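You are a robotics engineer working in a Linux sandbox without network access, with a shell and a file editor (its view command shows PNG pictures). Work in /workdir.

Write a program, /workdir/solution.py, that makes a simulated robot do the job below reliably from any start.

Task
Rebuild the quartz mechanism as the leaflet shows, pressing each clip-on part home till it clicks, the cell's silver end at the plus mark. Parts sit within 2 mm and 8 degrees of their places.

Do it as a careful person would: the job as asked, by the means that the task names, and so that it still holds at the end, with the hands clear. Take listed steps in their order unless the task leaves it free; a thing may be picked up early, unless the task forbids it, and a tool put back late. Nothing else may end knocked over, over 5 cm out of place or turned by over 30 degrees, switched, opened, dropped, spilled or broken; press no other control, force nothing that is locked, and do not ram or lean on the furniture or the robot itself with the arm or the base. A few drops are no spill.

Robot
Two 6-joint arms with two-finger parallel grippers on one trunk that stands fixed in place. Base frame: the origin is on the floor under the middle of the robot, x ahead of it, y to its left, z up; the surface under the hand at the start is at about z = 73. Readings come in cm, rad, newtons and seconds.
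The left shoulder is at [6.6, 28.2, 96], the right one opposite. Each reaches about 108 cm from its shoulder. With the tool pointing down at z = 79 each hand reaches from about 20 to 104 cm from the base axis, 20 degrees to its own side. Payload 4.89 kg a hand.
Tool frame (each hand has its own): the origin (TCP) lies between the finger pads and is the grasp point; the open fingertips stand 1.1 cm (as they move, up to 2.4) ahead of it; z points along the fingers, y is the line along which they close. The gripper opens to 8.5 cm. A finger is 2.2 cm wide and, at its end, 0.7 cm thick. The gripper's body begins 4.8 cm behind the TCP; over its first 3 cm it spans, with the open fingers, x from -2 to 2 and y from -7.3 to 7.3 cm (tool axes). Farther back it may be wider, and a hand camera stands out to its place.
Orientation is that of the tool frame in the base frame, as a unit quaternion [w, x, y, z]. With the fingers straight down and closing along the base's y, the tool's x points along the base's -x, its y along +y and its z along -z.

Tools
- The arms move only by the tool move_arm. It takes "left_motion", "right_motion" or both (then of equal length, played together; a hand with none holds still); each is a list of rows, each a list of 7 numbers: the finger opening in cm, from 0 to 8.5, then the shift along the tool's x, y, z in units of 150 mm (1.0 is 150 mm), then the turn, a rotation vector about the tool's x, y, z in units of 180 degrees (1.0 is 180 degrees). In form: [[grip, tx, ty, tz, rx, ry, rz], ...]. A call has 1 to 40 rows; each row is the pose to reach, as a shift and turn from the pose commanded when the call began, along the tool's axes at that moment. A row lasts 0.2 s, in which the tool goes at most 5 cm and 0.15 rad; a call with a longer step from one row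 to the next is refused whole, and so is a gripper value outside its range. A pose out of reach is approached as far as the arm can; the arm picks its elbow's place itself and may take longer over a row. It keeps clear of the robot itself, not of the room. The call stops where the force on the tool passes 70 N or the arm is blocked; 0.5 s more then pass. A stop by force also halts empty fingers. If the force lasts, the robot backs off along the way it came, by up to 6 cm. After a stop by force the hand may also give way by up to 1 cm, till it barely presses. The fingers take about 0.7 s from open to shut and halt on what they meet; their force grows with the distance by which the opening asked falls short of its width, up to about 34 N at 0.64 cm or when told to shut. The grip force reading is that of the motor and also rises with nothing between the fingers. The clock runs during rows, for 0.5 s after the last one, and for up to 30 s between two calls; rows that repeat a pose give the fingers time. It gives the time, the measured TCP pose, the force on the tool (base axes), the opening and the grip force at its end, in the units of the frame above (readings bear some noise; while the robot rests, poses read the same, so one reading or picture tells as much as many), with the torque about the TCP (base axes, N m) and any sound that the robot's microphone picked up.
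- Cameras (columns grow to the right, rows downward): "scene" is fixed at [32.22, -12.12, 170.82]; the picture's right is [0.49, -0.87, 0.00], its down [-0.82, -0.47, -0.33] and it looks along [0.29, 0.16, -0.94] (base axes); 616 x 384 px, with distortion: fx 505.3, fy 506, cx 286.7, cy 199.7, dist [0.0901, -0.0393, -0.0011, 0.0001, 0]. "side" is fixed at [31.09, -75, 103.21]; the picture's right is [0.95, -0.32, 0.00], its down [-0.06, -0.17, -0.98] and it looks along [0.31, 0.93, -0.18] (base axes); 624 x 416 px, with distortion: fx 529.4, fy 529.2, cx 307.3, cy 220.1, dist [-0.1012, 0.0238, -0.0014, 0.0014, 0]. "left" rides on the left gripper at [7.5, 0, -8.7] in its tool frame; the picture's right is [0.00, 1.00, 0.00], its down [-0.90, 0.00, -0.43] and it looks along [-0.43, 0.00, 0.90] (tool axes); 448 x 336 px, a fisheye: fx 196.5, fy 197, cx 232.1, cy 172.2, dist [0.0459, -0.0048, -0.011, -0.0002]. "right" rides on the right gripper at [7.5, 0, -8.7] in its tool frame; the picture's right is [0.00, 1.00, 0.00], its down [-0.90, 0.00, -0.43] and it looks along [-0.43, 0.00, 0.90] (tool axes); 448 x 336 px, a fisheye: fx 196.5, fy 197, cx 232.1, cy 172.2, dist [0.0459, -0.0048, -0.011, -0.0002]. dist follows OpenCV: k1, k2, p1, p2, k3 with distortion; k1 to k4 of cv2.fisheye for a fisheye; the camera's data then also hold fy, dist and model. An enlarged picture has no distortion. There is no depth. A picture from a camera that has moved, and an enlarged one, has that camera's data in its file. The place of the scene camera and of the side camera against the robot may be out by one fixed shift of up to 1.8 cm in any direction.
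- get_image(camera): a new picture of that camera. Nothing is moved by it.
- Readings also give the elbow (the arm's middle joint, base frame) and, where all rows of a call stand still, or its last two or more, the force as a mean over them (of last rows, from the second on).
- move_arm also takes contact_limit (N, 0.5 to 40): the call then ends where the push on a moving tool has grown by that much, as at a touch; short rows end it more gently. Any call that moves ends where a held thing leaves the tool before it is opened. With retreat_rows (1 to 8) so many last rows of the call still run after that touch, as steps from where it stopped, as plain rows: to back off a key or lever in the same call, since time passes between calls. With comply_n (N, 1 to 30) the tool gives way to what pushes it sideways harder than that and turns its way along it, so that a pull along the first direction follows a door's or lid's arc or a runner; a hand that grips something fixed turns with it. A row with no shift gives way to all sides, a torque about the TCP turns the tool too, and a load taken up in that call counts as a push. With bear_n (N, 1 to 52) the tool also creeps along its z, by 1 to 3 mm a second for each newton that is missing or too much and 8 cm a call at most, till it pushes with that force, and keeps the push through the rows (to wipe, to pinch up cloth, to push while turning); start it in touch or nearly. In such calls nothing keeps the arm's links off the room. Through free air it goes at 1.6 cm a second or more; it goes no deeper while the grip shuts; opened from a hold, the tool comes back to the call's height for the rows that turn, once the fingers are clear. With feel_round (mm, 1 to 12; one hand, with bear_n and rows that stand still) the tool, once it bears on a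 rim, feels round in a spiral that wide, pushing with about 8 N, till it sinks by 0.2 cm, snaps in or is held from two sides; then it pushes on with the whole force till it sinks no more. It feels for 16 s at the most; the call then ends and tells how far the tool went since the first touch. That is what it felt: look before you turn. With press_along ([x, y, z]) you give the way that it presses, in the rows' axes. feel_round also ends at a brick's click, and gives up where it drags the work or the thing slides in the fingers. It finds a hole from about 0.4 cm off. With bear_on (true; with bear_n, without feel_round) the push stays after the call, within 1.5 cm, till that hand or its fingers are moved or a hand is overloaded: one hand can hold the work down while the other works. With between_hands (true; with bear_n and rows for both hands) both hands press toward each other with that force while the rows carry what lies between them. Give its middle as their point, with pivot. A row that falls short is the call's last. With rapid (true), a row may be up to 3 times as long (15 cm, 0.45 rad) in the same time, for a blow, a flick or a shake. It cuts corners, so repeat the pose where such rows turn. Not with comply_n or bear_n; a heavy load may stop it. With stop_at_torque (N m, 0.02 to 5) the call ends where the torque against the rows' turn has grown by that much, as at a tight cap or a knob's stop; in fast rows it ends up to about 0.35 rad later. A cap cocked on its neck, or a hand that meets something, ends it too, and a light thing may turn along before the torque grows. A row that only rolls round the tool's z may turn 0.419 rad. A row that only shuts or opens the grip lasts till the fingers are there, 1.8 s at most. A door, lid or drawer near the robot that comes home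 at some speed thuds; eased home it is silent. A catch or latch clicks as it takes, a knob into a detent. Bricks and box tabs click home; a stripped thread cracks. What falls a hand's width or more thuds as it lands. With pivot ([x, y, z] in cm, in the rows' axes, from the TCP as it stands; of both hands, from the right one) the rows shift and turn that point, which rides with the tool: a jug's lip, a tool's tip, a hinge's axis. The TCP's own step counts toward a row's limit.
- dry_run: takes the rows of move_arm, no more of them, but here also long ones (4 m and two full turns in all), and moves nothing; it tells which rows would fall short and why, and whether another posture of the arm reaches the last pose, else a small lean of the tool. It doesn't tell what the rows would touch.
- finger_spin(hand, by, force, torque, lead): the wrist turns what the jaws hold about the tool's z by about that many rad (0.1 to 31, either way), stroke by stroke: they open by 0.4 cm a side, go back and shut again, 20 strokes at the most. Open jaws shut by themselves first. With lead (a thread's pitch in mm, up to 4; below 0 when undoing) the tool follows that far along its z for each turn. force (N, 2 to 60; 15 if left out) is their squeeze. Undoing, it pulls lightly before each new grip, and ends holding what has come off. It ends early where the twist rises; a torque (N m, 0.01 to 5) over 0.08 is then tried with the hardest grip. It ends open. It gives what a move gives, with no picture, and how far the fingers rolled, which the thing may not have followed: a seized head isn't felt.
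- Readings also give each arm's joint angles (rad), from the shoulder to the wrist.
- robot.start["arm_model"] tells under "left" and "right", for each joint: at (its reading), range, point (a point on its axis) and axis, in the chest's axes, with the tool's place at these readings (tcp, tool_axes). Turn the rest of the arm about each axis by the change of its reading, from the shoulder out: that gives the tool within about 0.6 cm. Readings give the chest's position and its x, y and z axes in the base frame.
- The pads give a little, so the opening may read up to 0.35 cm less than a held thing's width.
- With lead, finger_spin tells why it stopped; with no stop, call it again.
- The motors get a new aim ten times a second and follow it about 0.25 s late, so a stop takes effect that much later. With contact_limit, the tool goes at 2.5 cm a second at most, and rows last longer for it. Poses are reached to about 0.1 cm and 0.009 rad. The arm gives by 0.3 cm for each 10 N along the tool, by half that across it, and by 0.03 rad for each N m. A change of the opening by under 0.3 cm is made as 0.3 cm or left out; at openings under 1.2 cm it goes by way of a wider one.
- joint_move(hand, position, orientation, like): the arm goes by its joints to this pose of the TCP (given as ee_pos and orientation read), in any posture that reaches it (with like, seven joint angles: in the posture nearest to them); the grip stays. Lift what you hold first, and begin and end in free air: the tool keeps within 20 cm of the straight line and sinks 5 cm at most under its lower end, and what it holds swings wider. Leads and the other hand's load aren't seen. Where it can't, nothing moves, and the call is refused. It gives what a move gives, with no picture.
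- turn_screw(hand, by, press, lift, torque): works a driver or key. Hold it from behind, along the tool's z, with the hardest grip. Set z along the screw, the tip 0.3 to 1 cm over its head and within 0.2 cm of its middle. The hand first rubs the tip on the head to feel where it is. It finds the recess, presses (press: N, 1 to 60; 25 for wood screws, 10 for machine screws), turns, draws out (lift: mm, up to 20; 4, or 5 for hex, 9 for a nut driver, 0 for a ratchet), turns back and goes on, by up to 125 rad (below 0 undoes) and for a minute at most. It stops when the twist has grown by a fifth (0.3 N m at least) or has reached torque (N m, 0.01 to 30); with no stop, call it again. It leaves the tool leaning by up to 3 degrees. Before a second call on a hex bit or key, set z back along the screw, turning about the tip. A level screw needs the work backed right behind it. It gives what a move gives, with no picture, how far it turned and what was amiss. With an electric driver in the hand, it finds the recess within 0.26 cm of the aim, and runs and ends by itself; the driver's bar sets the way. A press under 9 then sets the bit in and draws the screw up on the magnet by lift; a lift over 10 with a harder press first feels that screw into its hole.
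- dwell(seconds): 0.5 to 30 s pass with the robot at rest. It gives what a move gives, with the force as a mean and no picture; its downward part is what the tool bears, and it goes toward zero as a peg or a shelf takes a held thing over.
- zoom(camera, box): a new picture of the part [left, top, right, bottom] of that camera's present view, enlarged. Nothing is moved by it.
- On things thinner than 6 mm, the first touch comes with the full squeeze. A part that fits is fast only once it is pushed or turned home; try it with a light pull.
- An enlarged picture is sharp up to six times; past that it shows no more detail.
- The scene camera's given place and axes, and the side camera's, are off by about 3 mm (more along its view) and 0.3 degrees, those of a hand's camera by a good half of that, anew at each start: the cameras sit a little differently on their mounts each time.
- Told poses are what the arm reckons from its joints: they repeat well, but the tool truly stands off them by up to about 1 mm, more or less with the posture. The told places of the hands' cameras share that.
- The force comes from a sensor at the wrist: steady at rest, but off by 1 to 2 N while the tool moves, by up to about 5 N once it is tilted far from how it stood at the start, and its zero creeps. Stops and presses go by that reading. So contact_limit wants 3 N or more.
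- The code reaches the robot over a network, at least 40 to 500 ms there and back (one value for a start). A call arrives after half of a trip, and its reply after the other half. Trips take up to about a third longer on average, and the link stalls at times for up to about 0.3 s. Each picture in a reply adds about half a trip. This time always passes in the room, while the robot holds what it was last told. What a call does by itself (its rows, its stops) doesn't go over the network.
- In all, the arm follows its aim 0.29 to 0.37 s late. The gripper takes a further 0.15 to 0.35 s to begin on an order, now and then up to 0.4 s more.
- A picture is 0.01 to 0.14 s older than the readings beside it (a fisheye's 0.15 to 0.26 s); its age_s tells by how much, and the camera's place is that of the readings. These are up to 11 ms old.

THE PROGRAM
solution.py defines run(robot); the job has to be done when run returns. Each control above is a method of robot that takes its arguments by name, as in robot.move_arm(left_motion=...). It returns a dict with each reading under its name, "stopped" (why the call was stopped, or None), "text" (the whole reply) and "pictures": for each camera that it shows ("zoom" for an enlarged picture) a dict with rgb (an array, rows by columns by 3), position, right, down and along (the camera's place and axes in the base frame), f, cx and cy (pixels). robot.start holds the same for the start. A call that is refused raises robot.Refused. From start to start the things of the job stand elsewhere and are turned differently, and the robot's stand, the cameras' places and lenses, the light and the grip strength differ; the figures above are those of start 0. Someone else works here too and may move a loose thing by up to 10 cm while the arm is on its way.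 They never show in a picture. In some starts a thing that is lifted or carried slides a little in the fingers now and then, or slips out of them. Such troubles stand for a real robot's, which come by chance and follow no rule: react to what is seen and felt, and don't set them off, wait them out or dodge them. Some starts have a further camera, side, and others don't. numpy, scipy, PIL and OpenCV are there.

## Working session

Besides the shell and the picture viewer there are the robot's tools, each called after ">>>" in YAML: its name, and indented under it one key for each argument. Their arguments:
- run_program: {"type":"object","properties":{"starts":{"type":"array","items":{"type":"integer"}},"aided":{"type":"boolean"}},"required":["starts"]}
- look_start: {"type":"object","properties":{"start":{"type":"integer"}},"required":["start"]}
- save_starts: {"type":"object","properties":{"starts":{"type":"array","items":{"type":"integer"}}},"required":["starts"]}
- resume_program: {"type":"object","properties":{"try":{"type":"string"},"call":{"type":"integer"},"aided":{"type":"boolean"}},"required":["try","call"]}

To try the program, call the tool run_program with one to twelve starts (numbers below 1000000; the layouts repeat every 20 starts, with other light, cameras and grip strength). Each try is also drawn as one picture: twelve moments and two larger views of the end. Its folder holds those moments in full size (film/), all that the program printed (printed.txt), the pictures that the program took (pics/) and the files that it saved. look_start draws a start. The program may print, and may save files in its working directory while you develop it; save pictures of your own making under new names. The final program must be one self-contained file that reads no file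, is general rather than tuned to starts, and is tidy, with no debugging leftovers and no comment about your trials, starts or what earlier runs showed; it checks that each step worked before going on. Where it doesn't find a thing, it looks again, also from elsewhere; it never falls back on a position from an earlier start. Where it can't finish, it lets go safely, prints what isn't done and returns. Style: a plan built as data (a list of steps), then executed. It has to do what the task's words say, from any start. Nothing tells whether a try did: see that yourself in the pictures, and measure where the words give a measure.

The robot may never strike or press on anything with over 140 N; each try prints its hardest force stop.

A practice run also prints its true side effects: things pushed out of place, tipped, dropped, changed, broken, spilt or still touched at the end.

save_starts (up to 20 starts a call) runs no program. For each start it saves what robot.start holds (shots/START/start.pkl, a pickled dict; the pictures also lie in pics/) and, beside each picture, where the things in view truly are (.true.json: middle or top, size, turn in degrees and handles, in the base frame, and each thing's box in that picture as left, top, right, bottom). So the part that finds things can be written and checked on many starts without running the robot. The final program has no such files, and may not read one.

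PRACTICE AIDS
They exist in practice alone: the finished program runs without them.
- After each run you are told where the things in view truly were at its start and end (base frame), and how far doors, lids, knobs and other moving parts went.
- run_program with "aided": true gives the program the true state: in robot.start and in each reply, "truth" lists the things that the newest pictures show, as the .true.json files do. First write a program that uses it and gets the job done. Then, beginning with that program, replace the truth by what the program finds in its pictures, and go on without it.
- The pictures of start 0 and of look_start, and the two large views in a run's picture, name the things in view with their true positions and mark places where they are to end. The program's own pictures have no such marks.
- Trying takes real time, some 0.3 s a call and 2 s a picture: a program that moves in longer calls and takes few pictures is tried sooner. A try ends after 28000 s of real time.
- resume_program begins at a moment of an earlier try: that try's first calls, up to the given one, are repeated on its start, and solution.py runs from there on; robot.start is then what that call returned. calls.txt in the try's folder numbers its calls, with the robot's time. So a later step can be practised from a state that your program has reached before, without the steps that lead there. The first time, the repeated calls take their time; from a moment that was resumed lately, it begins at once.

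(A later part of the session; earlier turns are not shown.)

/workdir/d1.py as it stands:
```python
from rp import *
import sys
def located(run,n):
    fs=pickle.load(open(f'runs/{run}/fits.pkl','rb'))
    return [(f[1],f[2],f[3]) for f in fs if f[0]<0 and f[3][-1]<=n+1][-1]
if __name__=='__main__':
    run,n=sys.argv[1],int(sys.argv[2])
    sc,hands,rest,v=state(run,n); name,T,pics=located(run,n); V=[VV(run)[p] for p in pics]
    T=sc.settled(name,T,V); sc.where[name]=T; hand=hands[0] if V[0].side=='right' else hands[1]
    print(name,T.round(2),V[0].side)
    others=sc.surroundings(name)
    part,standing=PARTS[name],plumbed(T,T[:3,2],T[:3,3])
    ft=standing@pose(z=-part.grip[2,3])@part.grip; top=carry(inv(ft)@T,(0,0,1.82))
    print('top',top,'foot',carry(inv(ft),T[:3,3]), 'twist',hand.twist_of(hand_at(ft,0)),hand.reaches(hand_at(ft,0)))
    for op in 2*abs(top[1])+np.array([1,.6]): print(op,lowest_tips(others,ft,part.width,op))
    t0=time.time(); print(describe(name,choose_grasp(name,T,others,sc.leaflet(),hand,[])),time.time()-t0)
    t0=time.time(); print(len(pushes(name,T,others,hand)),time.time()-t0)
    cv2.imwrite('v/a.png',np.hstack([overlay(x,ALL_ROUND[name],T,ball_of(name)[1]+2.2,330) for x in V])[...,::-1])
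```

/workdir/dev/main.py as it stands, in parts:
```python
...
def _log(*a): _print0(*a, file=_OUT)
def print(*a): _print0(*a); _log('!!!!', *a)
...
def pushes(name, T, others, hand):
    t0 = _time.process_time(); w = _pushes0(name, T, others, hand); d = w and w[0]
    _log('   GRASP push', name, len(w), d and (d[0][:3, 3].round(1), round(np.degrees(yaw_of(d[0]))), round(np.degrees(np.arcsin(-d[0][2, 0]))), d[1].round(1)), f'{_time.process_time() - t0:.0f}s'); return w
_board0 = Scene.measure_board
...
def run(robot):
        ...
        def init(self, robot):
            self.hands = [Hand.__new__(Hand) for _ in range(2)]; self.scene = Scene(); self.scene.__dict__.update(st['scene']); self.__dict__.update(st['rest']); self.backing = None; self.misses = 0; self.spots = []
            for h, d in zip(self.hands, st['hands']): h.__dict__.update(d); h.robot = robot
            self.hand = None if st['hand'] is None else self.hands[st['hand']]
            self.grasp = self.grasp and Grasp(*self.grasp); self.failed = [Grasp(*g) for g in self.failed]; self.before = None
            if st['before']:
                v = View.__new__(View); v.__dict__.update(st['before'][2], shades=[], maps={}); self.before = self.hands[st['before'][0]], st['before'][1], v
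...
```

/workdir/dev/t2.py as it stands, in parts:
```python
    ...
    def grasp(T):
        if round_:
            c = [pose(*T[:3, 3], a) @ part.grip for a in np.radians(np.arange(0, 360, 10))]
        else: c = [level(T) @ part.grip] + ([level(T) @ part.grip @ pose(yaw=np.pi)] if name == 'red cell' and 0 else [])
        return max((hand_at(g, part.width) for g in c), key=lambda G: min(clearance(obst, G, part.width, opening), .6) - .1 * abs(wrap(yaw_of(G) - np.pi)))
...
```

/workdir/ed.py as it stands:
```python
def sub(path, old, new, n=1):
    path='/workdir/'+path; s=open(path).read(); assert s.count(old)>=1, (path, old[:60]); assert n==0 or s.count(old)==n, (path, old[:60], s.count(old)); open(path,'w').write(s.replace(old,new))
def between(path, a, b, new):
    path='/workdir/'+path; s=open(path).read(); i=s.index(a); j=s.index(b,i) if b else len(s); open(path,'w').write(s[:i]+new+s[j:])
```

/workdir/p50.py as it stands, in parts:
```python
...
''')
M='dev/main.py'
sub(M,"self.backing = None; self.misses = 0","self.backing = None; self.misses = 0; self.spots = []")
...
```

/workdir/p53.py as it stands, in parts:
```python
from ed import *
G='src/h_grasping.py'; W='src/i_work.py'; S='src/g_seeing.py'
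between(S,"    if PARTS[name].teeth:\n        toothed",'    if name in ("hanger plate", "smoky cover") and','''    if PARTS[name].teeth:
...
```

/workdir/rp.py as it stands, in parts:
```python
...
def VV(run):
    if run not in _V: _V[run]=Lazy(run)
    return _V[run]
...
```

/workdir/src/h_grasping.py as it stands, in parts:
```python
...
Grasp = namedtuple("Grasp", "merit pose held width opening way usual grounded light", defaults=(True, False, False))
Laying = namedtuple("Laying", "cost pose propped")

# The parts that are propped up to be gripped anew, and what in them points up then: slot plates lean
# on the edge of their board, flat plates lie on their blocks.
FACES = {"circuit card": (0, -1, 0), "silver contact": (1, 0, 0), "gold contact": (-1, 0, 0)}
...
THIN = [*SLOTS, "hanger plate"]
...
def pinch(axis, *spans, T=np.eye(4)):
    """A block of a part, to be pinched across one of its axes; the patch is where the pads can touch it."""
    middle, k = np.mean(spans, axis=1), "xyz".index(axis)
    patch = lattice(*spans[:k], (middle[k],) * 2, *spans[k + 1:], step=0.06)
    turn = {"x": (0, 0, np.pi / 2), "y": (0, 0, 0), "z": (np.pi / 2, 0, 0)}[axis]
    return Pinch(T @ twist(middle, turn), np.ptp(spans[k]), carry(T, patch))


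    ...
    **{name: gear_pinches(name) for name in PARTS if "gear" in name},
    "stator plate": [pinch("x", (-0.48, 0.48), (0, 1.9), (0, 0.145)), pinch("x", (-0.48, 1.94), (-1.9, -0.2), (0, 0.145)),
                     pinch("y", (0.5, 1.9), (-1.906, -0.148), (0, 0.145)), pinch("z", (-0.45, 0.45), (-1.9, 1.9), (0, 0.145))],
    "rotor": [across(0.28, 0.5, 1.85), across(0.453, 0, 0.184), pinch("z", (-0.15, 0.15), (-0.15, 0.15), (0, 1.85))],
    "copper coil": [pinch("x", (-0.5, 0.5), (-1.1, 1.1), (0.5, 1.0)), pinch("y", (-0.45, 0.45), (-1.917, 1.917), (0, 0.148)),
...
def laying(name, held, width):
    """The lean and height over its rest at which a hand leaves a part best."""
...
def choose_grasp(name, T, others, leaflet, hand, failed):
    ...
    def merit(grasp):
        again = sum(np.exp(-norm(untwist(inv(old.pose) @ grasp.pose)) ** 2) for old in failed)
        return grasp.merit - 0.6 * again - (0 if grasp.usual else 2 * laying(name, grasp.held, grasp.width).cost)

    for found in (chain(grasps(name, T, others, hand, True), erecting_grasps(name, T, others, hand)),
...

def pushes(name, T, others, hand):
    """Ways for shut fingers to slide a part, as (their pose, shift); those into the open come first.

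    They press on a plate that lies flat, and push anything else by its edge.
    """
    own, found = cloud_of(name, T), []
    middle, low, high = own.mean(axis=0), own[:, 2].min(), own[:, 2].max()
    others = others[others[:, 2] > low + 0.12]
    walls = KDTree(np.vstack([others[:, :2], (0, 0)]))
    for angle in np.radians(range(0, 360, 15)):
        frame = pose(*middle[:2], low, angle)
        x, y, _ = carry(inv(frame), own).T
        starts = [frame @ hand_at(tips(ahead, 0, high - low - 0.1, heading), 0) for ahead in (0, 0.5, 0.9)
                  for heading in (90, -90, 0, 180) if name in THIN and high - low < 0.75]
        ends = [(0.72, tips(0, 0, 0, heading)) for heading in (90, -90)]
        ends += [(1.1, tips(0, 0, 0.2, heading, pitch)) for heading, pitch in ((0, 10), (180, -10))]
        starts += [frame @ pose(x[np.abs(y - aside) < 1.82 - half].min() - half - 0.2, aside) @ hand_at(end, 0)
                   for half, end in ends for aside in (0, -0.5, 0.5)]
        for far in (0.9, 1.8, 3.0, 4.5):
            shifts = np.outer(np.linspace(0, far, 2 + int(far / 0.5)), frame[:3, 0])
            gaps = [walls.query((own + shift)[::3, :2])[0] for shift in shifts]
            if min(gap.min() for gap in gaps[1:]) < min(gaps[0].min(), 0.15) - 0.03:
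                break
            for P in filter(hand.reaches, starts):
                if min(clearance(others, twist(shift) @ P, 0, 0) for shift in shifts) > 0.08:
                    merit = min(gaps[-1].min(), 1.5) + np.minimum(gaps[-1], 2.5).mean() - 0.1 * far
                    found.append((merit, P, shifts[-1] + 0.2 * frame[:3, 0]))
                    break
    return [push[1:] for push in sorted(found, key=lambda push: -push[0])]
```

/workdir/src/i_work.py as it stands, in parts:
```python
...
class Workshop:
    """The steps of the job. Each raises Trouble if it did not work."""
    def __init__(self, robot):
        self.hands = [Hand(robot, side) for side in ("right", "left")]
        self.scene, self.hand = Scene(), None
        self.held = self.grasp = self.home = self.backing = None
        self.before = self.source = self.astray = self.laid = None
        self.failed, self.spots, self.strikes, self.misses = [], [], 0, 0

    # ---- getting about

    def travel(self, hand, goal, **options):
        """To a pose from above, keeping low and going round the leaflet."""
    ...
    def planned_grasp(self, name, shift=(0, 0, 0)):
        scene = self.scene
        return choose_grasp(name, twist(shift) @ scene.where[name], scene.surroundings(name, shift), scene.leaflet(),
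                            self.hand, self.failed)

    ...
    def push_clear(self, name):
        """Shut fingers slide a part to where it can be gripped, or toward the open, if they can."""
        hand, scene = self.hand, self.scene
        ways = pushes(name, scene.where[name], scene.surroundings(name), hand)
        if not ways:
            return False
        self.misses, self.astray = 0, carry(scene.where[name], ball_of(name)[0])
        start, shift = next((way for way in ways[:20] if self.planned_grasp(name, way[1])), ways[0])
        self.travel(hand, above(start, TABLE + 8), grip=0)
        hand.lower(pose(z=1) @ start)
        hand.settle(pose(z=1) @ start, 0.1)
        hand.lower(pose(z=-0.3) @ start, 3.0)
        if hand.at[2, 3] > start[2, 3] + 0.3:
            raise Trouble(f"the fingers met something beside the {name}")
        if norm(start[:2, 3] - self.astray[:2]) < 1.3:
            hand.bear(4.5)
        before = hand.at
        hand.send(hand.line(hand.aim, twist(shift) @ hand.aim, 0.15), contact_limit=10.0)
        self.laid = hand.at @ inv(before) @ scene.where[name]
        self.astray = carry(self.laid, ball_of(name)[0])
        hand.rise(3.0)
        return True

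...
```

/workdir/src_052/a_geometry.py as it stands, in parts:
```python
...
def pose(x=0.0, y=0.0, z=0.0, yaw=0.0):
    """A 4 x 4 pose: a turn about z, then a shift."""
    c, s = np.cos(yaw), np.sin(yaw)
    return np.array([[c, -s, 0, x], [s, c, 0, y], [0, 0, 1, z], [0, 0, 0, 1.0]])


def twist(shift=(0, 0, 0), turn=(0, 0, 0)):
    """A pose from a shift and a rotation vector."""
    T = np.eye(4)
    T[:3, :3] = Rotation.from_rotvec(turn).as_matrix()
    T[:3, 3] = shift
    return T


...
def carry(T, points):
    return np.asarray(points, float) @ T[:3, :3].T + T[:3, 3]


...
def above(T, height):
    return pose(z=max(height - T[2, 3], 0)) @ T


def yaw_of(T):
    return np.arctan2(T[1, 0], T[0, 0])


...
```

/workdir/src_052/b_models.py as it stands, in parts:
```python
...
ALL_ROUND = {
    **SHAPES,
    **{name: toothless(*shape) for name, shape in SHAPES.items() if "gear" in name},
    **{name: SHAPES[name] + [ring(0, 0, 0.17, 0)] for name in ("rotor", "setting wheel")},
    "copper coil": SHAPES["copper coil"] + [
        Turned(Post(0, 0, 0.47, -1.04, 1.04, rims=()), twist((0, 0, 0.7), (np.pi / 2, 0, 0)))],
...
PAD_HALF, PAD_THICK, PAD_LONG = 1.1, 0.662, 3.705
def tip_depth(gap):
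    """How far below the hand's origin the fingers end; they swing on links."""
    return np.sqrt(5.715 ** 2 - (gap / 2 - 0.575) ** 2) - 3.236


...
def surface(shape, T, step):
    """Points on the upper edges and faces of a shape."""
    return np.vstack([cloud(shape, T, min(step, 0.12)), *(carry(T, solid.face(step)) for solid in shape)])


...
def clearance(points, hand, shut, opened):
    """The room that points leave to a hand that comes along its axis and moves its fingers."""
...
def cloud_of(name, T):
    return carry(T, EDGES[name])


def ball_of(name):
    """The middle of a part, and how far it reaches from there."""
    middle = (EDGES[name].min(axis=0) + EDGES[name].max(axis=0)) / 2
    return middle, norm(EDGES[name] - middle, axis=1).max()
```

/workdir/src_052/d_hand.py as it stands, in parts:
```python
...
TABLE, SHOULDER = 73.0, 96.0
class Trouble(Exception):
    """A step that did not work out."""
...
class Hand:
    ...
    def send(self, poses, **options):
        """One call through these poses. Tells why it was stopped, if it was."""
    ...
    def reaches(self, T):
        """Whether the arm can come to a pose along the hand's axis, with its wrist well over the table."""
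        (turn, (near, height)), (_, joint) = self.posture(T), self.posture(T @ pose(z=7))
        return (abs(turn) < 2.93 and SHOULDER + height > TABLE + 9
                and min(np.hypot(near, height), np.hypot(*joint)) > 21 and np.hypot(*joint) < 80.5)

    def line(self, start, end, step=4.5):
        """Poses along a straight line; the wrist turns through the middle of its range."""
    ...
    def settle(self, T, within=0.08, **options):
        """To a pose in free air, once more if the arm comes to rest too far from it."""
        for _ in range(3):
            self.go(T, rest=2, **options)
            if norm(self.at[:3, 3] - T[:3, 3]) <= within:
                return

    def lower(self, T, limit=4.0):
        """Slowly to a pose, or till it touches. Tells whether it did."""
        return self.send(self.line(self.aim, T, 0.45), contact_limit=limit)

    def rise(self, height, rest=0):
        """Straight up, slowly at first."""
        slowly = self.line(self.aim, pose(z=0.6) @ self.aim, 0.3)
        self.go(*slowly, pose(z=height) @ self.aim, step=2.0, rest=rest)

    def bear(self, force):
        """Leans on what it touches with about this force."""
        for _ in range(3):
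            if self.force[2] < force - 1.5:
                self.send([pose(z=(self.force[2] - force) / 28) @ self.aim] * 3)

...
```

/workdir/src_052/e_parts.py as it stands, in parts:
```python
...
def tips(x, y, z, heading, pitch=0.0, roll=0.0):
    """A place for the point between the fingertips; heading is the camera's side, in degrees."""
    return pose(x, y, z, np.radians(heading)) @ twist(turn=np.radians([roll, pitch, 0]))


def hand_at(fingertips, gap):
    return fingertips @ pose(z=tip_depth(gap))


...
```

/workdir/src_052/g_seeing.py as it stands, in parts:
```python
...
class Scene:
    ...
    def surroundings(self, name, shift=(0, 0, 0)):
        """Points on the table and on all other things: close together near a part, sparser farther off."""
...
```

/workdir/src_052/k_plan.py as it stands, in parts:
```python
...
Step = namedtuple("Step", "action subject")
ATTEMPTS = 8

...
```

View /workdir/v/a.png

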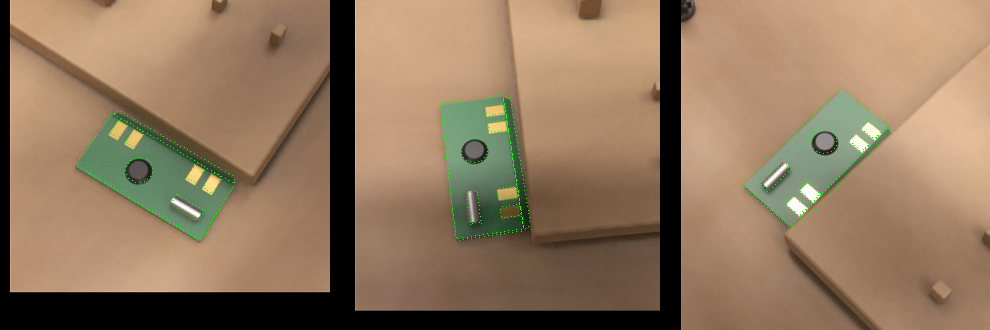

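```bash
cd /workdir; python3 d1.py 052_start18 73 | tail -3; cp v/a.png v/b.png; python3 d1.py 052_start15 52 | tail -3; python3 -c "
from PIL import Image
a,b=Image.open('v/b.png'),Image.open('v/a.png'); W=Image.new('RGB',(a.width,a.height*2)); W.paste(a,(0,0)); W.paste(b,(0,a.height)); W.save('v/a.png')"; sed -n 1,19p src/b_models.py; cat rp.py
```

```text
4.218342008969952 0.3447653725346953
NO GRASP 3.50697922706604
0 2.980118989944458
1.9166851961376543 1.5584938276601652
NO GRASP 0.5676970481872559
0 2.311396598815918
# ---------------------------------------------------------------- shapes, in cm
# The housing's frame: x to the plus mark, y to the cell, z up from its floor.

def peg(x, y, r, z0, z1, tip=0.05):
    return [Post(x, y, r, z0, z1 - 0.21, rims=(0,)), Post(x, y, r, z1 - 0.21, z1, top=tip, rims=(1,))]


def socket(x0, x1, y0, y1, wall_x, wall_y, z0=0.0, z1=0.485):
    return [box(x0 - wall_x, x1 + wall_x, y0 - wall_y, y1 + wall_y, z0, z1), box(x0, x1, y0, y1, z1, z1)]


ARBORS = {"rotor": (-2.7, -2.5, 0.0), "white gear": (-1.7, -1.309, 0.294),
          "yellow gear": (-0.269, -2.309, 0.514), "blue gear": (0.992, -1.248, 0.735),
          "red gear": (2.302, -2.558, 0.956), "green gear": (2.9, -0.337, 0.956)}
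PILLARS = [(-2.0, -4.0), (4.0, -4.0), (-0.3, -0.1)]
FLOOR_HEIGHT = 1.47
RIM = 0.39


"""replay helper: state of a run at a take"""
import os,re,time
os.environ['OMP_NUM_THREADS']=os.environ['OPENBLAS_NUM_THREADS']='1'
from off import *
cv2.setNumThreads(1)
_V={}
def VV(run):
    if run not in _V: _V[run]=Lazy(run)
    return _V[run]
class Lazy:
    def __init__(s,run):
        d=f'/workdir/runs/{run}'; log=pickle.load(open(d+'/views.pkl','rb')); fs=sorted(glob.glob(d+'/pics/*_zoom.png'),key=lambda f:int(f.split('/')[-1].split('_')[0]))
        s.d={l['n']:(l,f) for l,f in zip(log,fs[:len(log)])}
    def __getitem__(s,n):
        l,f=s.d[n]; v=View(dict(rgb=np.array(Image.open(f).convert('RGB')),f=l['f'],cx=l['c'][0],cy=l['c'][1]),l['camera'],[(finger_shape(l['gap']),l['at'])])
        v.n,v.at,v.gap,v.side,v.finger_row=l['n'],l['at'],l['gap'],l['side'],l.get('row',np.inf); return v
def state(run,n):
    """the state at the last take that began at or before call n"""
    k=max(k for k in (int(f.split('ck')[-1][:-4]) for f in glob.glob(f'runs/{run}/ck*.pkl')) if k<=n)
    st=pickle.load(open(f'runs/{run}/ck{k}.pkl','rb')); sc=Scene(); sc.__dict__.update(st['scene']); hands=[Hand.__new__(Hand) for _ in range(2)]
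    for h,d in zip(hands,st['hands']): h.__dict__.update(d)
    v=None
    if st['before']: v=View.__new__(View); v.__dict__.update(st['before'][2],shades=[],maps={})
    return sc,hands,st['rest'],v
def describe(name,g):
    if not g: return 'NO GRASP'
    s=f"m{g.merit:.2f} w{g.width:.2f} op{g.opening:.1f} {'U'*g.usual}{'G'*int(g.grounded)}{'L'*int(g.light)} pitch {np.degrees(np.arcsin(-g.pose[2,0])):.0f} roll {np.degrees(np.arcsin(g.pose[2,1])):.0f}"
    if not g.usual:
        c,L,pr=laying(name,g.held,g.width); P=L@g.held
        s+=f" LAY {'P'*pr} c{c:.2f} pitch {np.degrees(np.arcsin(-L[2,0])):.0f} roll {np.degrees(np.arcsin(L[2,1])):.0f} tilt {np.degrees(np.arccos(P[2,2].clip(-1,1))):.0f} drop {cloud_of(name,P)[:,2].min():.2f}"
    return s
def overlay(v,shape,T,r,size=230):
    c=carry(T,np.mean([s.edges(np.array([9,9,30.]),.2)[:,:3].mean(0) for s in shape],0)); p=v.project(c); h=r*v.f/norm(v.eye-c); k=2*h/size
    im=cv2.warpAffine(gam(v.rgb,.75),np.array([[k,0,p[0]-h],[0,k,p[1]-h]]),(size,size),flags=cv2.INTER_CUBIC|cv2.WARP_INVERSE_MAP)
    E=v.outline(shape,T,(),4*k)
    for u in ((v.trace(E,T)[0]-p+h)/k if len(E) else []): cv2.circle(im,tuple(np.round(u).astype(int)),0,(0,255,0),-1)
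    return im[::-1,::-1]
```

View /workdir/v/a.png

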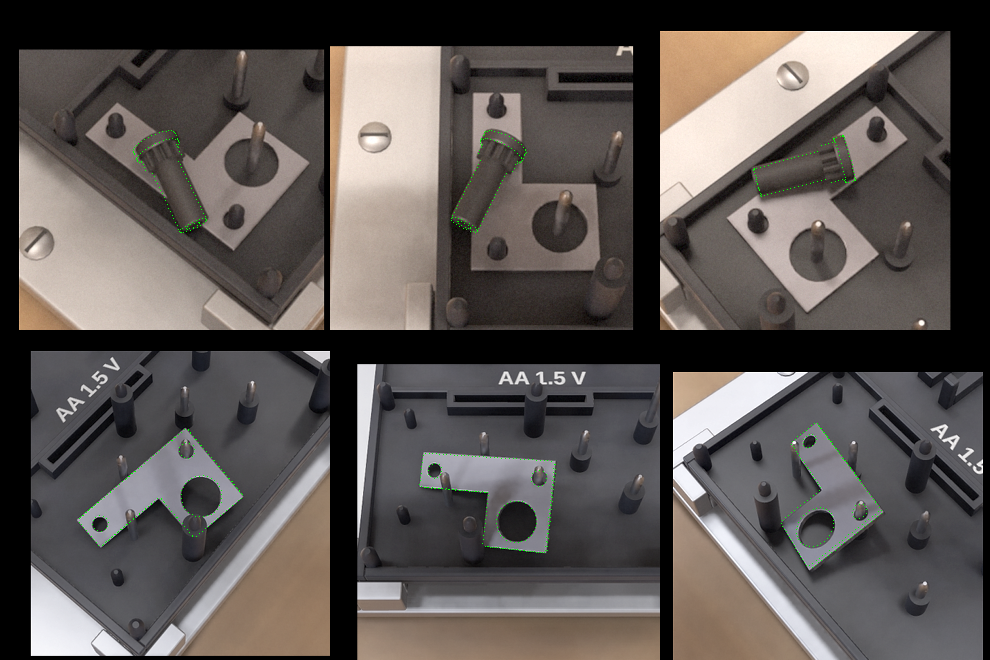

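```bash
cd /workdir; python3 - <<'E'
from ed import *
sub('src/h_grasping.py','''Laying = namedtuple("Laying", "cost pose propped")
''','''Laying = namedtuple("Laying", "cost pose propped")
# Shut fingers go down to this pose or till they touch, bear there with this force and move by the shift.
Push = namedtuple("Push", "merit pose shift force")
''')
between('src/h_grasping.py','    "stator plate": [pinch("x", (-0.48, 0.48)','    "rotor": [across','''    "stator plate": [pinch(axis, x, y, (0, 0.145)) for axis, x, y in (
        ("x", (-0.48, 0.48), (0, 1.9)), ("x", (-0.48, 1.94), (-1.9, -0.2)), ("y", (0.5, 1.9), (-1.906, -0.148)),
        ("y", (-0.45, 0.45), (-1.906, 1.94)), ("z", (-0.45, 0.45), (-1.9, 1.9)))],
''')
between('src/h_grasping.py','def pushes(name','', '''def pushes(name, T, others, hand):
    """Ways for shut fingers to slide a part; those into the open come first.

    They press on a plate that lies flat, and push anything else by its edge.
    """
    own, found = cloud_of(name, T), []
    middle, low, high = own.mean(axis=0), own[:, 2].min(), own[:, 2].max()
    others = others[others[:, 2] > low + 0.12]
    walls = KDTree(np.vstack([others[:, :2], (0, 0)]))
    for angle in np.radians(range(0, 360, 15)):
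        frame = pose(*middle[:2], low, angle)
        x, y, _ = carry(inv(frame), own).T
        starts = [(tips(ahead, 0, high - low - 0.1, heading), 4.5) for ahead in (0, 0.5, 0.9)
                  for heading in (90, -90, 0, 180) if name in THIN and high - low < 0.75]
        ends = [(0.72, tips(0, 0, 0, heading)) for heading in (90, -90)]
        ends += [(1.1, tips(0, 0, 0.2, heading, pitch)) for heading, pitch in ((0, 10), (180, -10))]
        starts += [(pose(x[np.abs(y - aside) < 1.82 - half].min() - half - 0.2, aside) @ end, 0)
                   for half, end in ends for aside in (0, -0.5, 0.5)]
        starts = [(frame @ hand_at(start, 0), force) for start, force in starts]
        for far in (0.9, 1.8, 3.0, 4.5):
            shifts = np.outer(np.linspace(0, far, 2 + int(far / 0.5)), frame[:3, 0])
            gaps = [walls.query((own + shift)[::3, :2])[0] for shift in shifts]
            if min(gap.min() for gap in gaps[1:]) < min(gaps[0].min(), 0.15) - 0.03:
                break
            for P, force in starts:
                if hand.reaches(P) and min(clearance(others, twist(shift) @ P, 0, 0) for shift in shifts) > 0.08:
                    merit = min(gaps[-1].min(), 1.5) + np.minimum(gaps[-1], 2.5).mean() - 0.1 * far
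                    found.append(Push(merit, pose(z=-0.3) @ P, shifts[-1] + 0.2 * frame[:3, 0], force))
                    break
    return sorted(found, key=lambda push: -push.merit)


def nudges(name, T, others, hand, lot):
    """Strokes of a corner of the shut fingers that stir a part which is hemmed in. They are drawn by lot."""
    own, found = surface(ALL_ROUND[name], T, 0.12), []
    others = others[others[:, 2] > own[:, 2].min() - 0.3]
    for _ in range(2500):
        touched, (heading, angle) = lot.choice(own), lot.uniform(0, 360, 2)
        pitch, way = lot.choice((-40, -25, 25)), pose(yaw=np.radians(angle))[:3, 0]
        through = tips(*touched, heading, pitch) @ pose(-np.sign(pitch) * PAD_HALF)
        start, stroke, moved = hand_at(twist(-way) @ through, 0), 0.0, 0.0
        if not hand.reaches(start) or clearance(own, start, 0, 0) < 0.12:
            continue
        while stroke < 3 and moved < 1.2 and clearance(others, twist(stroke * way) @ start, 0, 0) > 0.08:
            moved += 0.2 * (moved > 0 or clearance(own, twist(stroke * way) @ start, 0, 0) <= 0)
            stroke += 0.2
        if moved > 0.3:
            walls = KDTree(np.vstack([others[others[:, 2] > own[:, 2].mean(), :2], (0, 0)]))
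            gaps = [walls.query((own + far * way)[::3, :2])[0] for far in np.arange(0, moved, 0.2)]
            blocked = 0.2 * sum(gap.min() < min(gaps[0].min(), 0.1) - 0.03 for gap in gaps)
            merit = moved - blocked + np.minimum(gaps[-1], 1).mean()
            found.append(Push(merit, start, (stroke - 0.2 - max(blocked - 0.4, 0)) * way, 0))
    return sorted(found, key=lambda push: -push.merit)
''')
between('src/i_work.py','        ways = pushes(name','        hand.rise(3.0)\n        return True','''        scenario = name, scene.where[name], scene.surroundings(name), hand
        ways = pushes(*scenario) or nudges(*scenario, self.lot)
        if not ways:
            return False
        self.misses, self.astray = 0, carry(scene.where[name], ball_of(name)[0])
        _, start, shift, force = next((way for way in ways[:12] if self.planned_grasp(name, way.shift)), ways[0])
        self.travel(hand, above(start, TABLE + 8), grip=0)
        hand.lower(pose(z=1.3) @ start)
        hand.settle(pose(z=1.3) @ start, 0.1)
        hand.lower(start, 3.0)
        if hand.at[2, 3] > start[2, 3] + 0.6:
            raise Trouble(f"the fingers met something beside the {name}")
        hand.bear(force)
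        before = hand.at
        hand.send(hand.line(hand.aim, twist(shift) @ hand.aim, 0.15), contact_limit=10.0 if force else 5.0)
        self.laid = hand.at @ inv(before) @ scene.where[name]
        self.astray = carry(self.laid, ball_of(name)[0])
''')
sub('src/i_work.py','''        self.failed, self.spots, self.strikes, self.misses = [], [], 0, 0
''','''        self.failed, self.spots, self.strikes, self.misses = [], [], 0, 0
        self.lot = np.random.default_rng(0)
''')
sub('src/d_hand.py','if self.force[2] < force - 1.5:','if force and self.force[2] < force - 1.5:')
sub('src/h_grasping.py','''        return grasp.merit - 0.6 * again - (0 if grasp.usual else 2 * laying(name, grasp.held, grasp.width).cost)
''','''        if grasp.usual:
            return grasp.merit - 0.6 * again
        cost, _, propped = laying(name, grasp.held, grasp.width)
        return grasp.merit - 0.6 * again - 2 * cost + 0.6 * propped
''')
sub('src/k_plan.py','ATTEMPTS = 8','ATTEMPTS = 14')
sub('dev/main.py','''d and (d[0][:3, 3].round(1), round(np.degrees(yaw_of(d[0]))), round(np.degrees(np.arcsin(-d[0][2, 0]))), d[1].round(1)), f'{_time.process_time() - t0:.0f}s'); return w''','''d and (d.force, d.shift.round(1)), f'{_time.process_time() - t0:.0f}s'); return w
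_nudges0 = nudges
def nudges(*a):
    t0 = _time.process_time(); w = _nudges0(*a); d = w and w[0]
    _log('   GRASP nudge', len(w), d and (round(d.merit, 2), d.shift.round(1)), f'{_time.process_time() - t0:.0f}s'); return w
_plg0 = Workshop.planned_grasp
def _plg(self, name, *shift):
    global _QUIET
    was = _QUIET; _QUIET = was or bool(shift); out = _plg0(self, name, *shift); _QUIET = was; return out
Workshop.planned_grasp = _plg''')
sub('dev/main.py','self.spots = []','self.spots = []; self.lot = np.random.default_rng(0)')
E
grep -n "def clearance" -A10 src/b_models.py; cat off.py | head -12
cat >> d1.py <<'E'
    t0=time.time(); w=nudges(name,T,others,hand,np.random.default_rng(0)); H=inv(sc.where['housing']); print(len(w),time.time()-t0)
    for p in w[:6]: print(round(p.merit,2),carry(H@p.pose,(0,0,-tip_depth(0))).round(1),(H[:3,:3]@p.shift).round(1),round(np.degrees(np.arcsin(-p.pose[2,0]))))
    print('part',carry(H@T,ball_of(name)[0]).round(1))
E
python3 build.py main; python3 d1.py 052_start18 73 | tail -10;  python3 d1.py 052_start15 52 | tail -10
```

```text
203:def clearance(points, hand, shut, opened):
204-    """The room that points leave to a hand that comes along its axis and moves its fingers."""
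205-    x, y, z = carry(inv(hand), points).T
206-    y, room = np.abs(y), np.inf
207-    for back, front, near, far, low, _ in hand_blocks(shut, opened):
208-        beyond = np.array([back - x, x - front, near - y, y - far, low - z])
209-        room = np.minimum(room, norm(beyond.clip(0), axis=0) + beyond.max(axis=0).clip(None, 0))
210-    return np.min(room, initial=np.inf)
211-
212-
213-def radius_of(name):
"""offline helpers: exec src, load logged views"""
import glob, pickle, numpy as np
from util import *
exec(open('/workdir/src/head.py').read() + ''.join('\n' + open(p).read() for p in sorted(glob.glob('/workdir/src/?_*.py'))))
np.set_printoptions(suppress=True, precision=3, linewidth=170)
def views_of(d):
    d = sorted(glob.glob(f'/workdir/runs/{d}'))[0]
    log = pickle.load(open(d + '/views.pkl', 'rb')); fs = sorted(glob.glob(d + '/pics/*_zoom.png'), key=lambda f: int(f.split('/')[-1].split('_')[0])); out = []
    for l, f in zip(log, fs[-len(log):]):
        v = View(dict(rgb=np.array(Image.open(f).convert('RGB')), f=l['f'], cx=l['c'][0], cy=l['c'][1]), l['camera'], [(finger_shape(l['gap']), l['at'])])
        v.n, v.at, v.gap, v.side = l['n'], l['at'], l['gap'], l['side']; out.append(v)
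    return out
2385 lines
NO GRASP 3.8749594688415527
0 3.308532238006592
126 2.23533034324646
2.2 [-3.8 -1.   1.2] [-1.6 -0.3  0. ] -25
2.2 [-3.7 -1.2  1.5] [-1.6 -0.3  0. ] -40
2.2 [-3.9 -0.7  1.3] [-1.6 -0.3  0. ] -25
2.2 [-3.3 -0.6  1.1] [-1.6 -0.3  0. ] -25
2.2 [-3.6 -0.2  1.6] [-1.8 -0.9  0. ] -40
2.2 [-3.3 -0.4  1.2] [-1.6  0.   0. ] -25
part [-4.1 -1.6  0.4]
m1.31 w3.85 op4.3 G pitch 36 roll -16 LAY  c1.62 pitch -60 roll 6 tilt 60 drop 0.00 0.9150087833404541
0 2.6824352741241455
18 1.983750581741333
1.76 [ 0.3 -4.8  1.2] [0.8 1.2 0. ] 25
1.75 [-5.  -1.8  0.8] [1.3 1.  0. ] -25
1.63 [ 0.5 -5.2  1. ] [-1.  0.  0.] 25
1.61 [-0.1 -5.8  1.2] [0.2 1.8 0. ] 25
1.48 [ 1.3 -4.2  1. ] [-0.6  0.5  0. ] -25
1.47 [ 1.3 -3.8  1.3] [-0.9  0.5  0. ] -40
part [-1.8 -2.7  0.5]
```

```bash
cd /workdir; grep "LOCATE silver" runs/052_start3/log.txt | head -4 | cut -c1-200; python3 d1.py 052_start3 584 | head -1 | cut -c1-80; python3 - <<'E'
from rp import *
V=VV('052_start3'); ns=[n for n in V.d if 579<=n<=585]
ims=[cv2.resize(gam(V[n].rgb,.75),(330,330))[::-1,::-1] for n in ns]
cv2.imwrite('v/a.png',np.hstack(ims)[...,::-1]); print(ns)
E
```

```text
   LOCATE silver contact pics [580, 582, 584] around [73.5  2.3 74.2] sup 0.54 share 0.16 at [72.73  1.45 72.84] tilt 100 TRUE ([73.9, 2.6, 73.9], 180) 23s
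   LOCATE silver contact pics [586, 588, 590] around [58.9  7.3 74.2] sup 0.51 share 0.43 at [59.01  7.3  74.04] tilt 93 TRUE ([73.9, 2.6, 73.9], 180) 22s
   LOCATE silver contact pics [592, 594, 596] around [62.6  7.1 74.2] sup 0.53 share 0.81 at [62.23  6.62 75.87] tilt 76 TRUE ([73.9, 2.6, 73.9], 180) 22s
   LOCATE silver contact pics [598, 600, 602] around [40.1 -4.3 74.2] sup 0.08 share 0.0 at [38.53 -5.74 75.03] tilt 90 TRUE ([73.9, 2.6, 73.9], 180) 23s
silver contact [[ 0.18 -0.47 -0.87 73.43]
[580, 582, 584]
```

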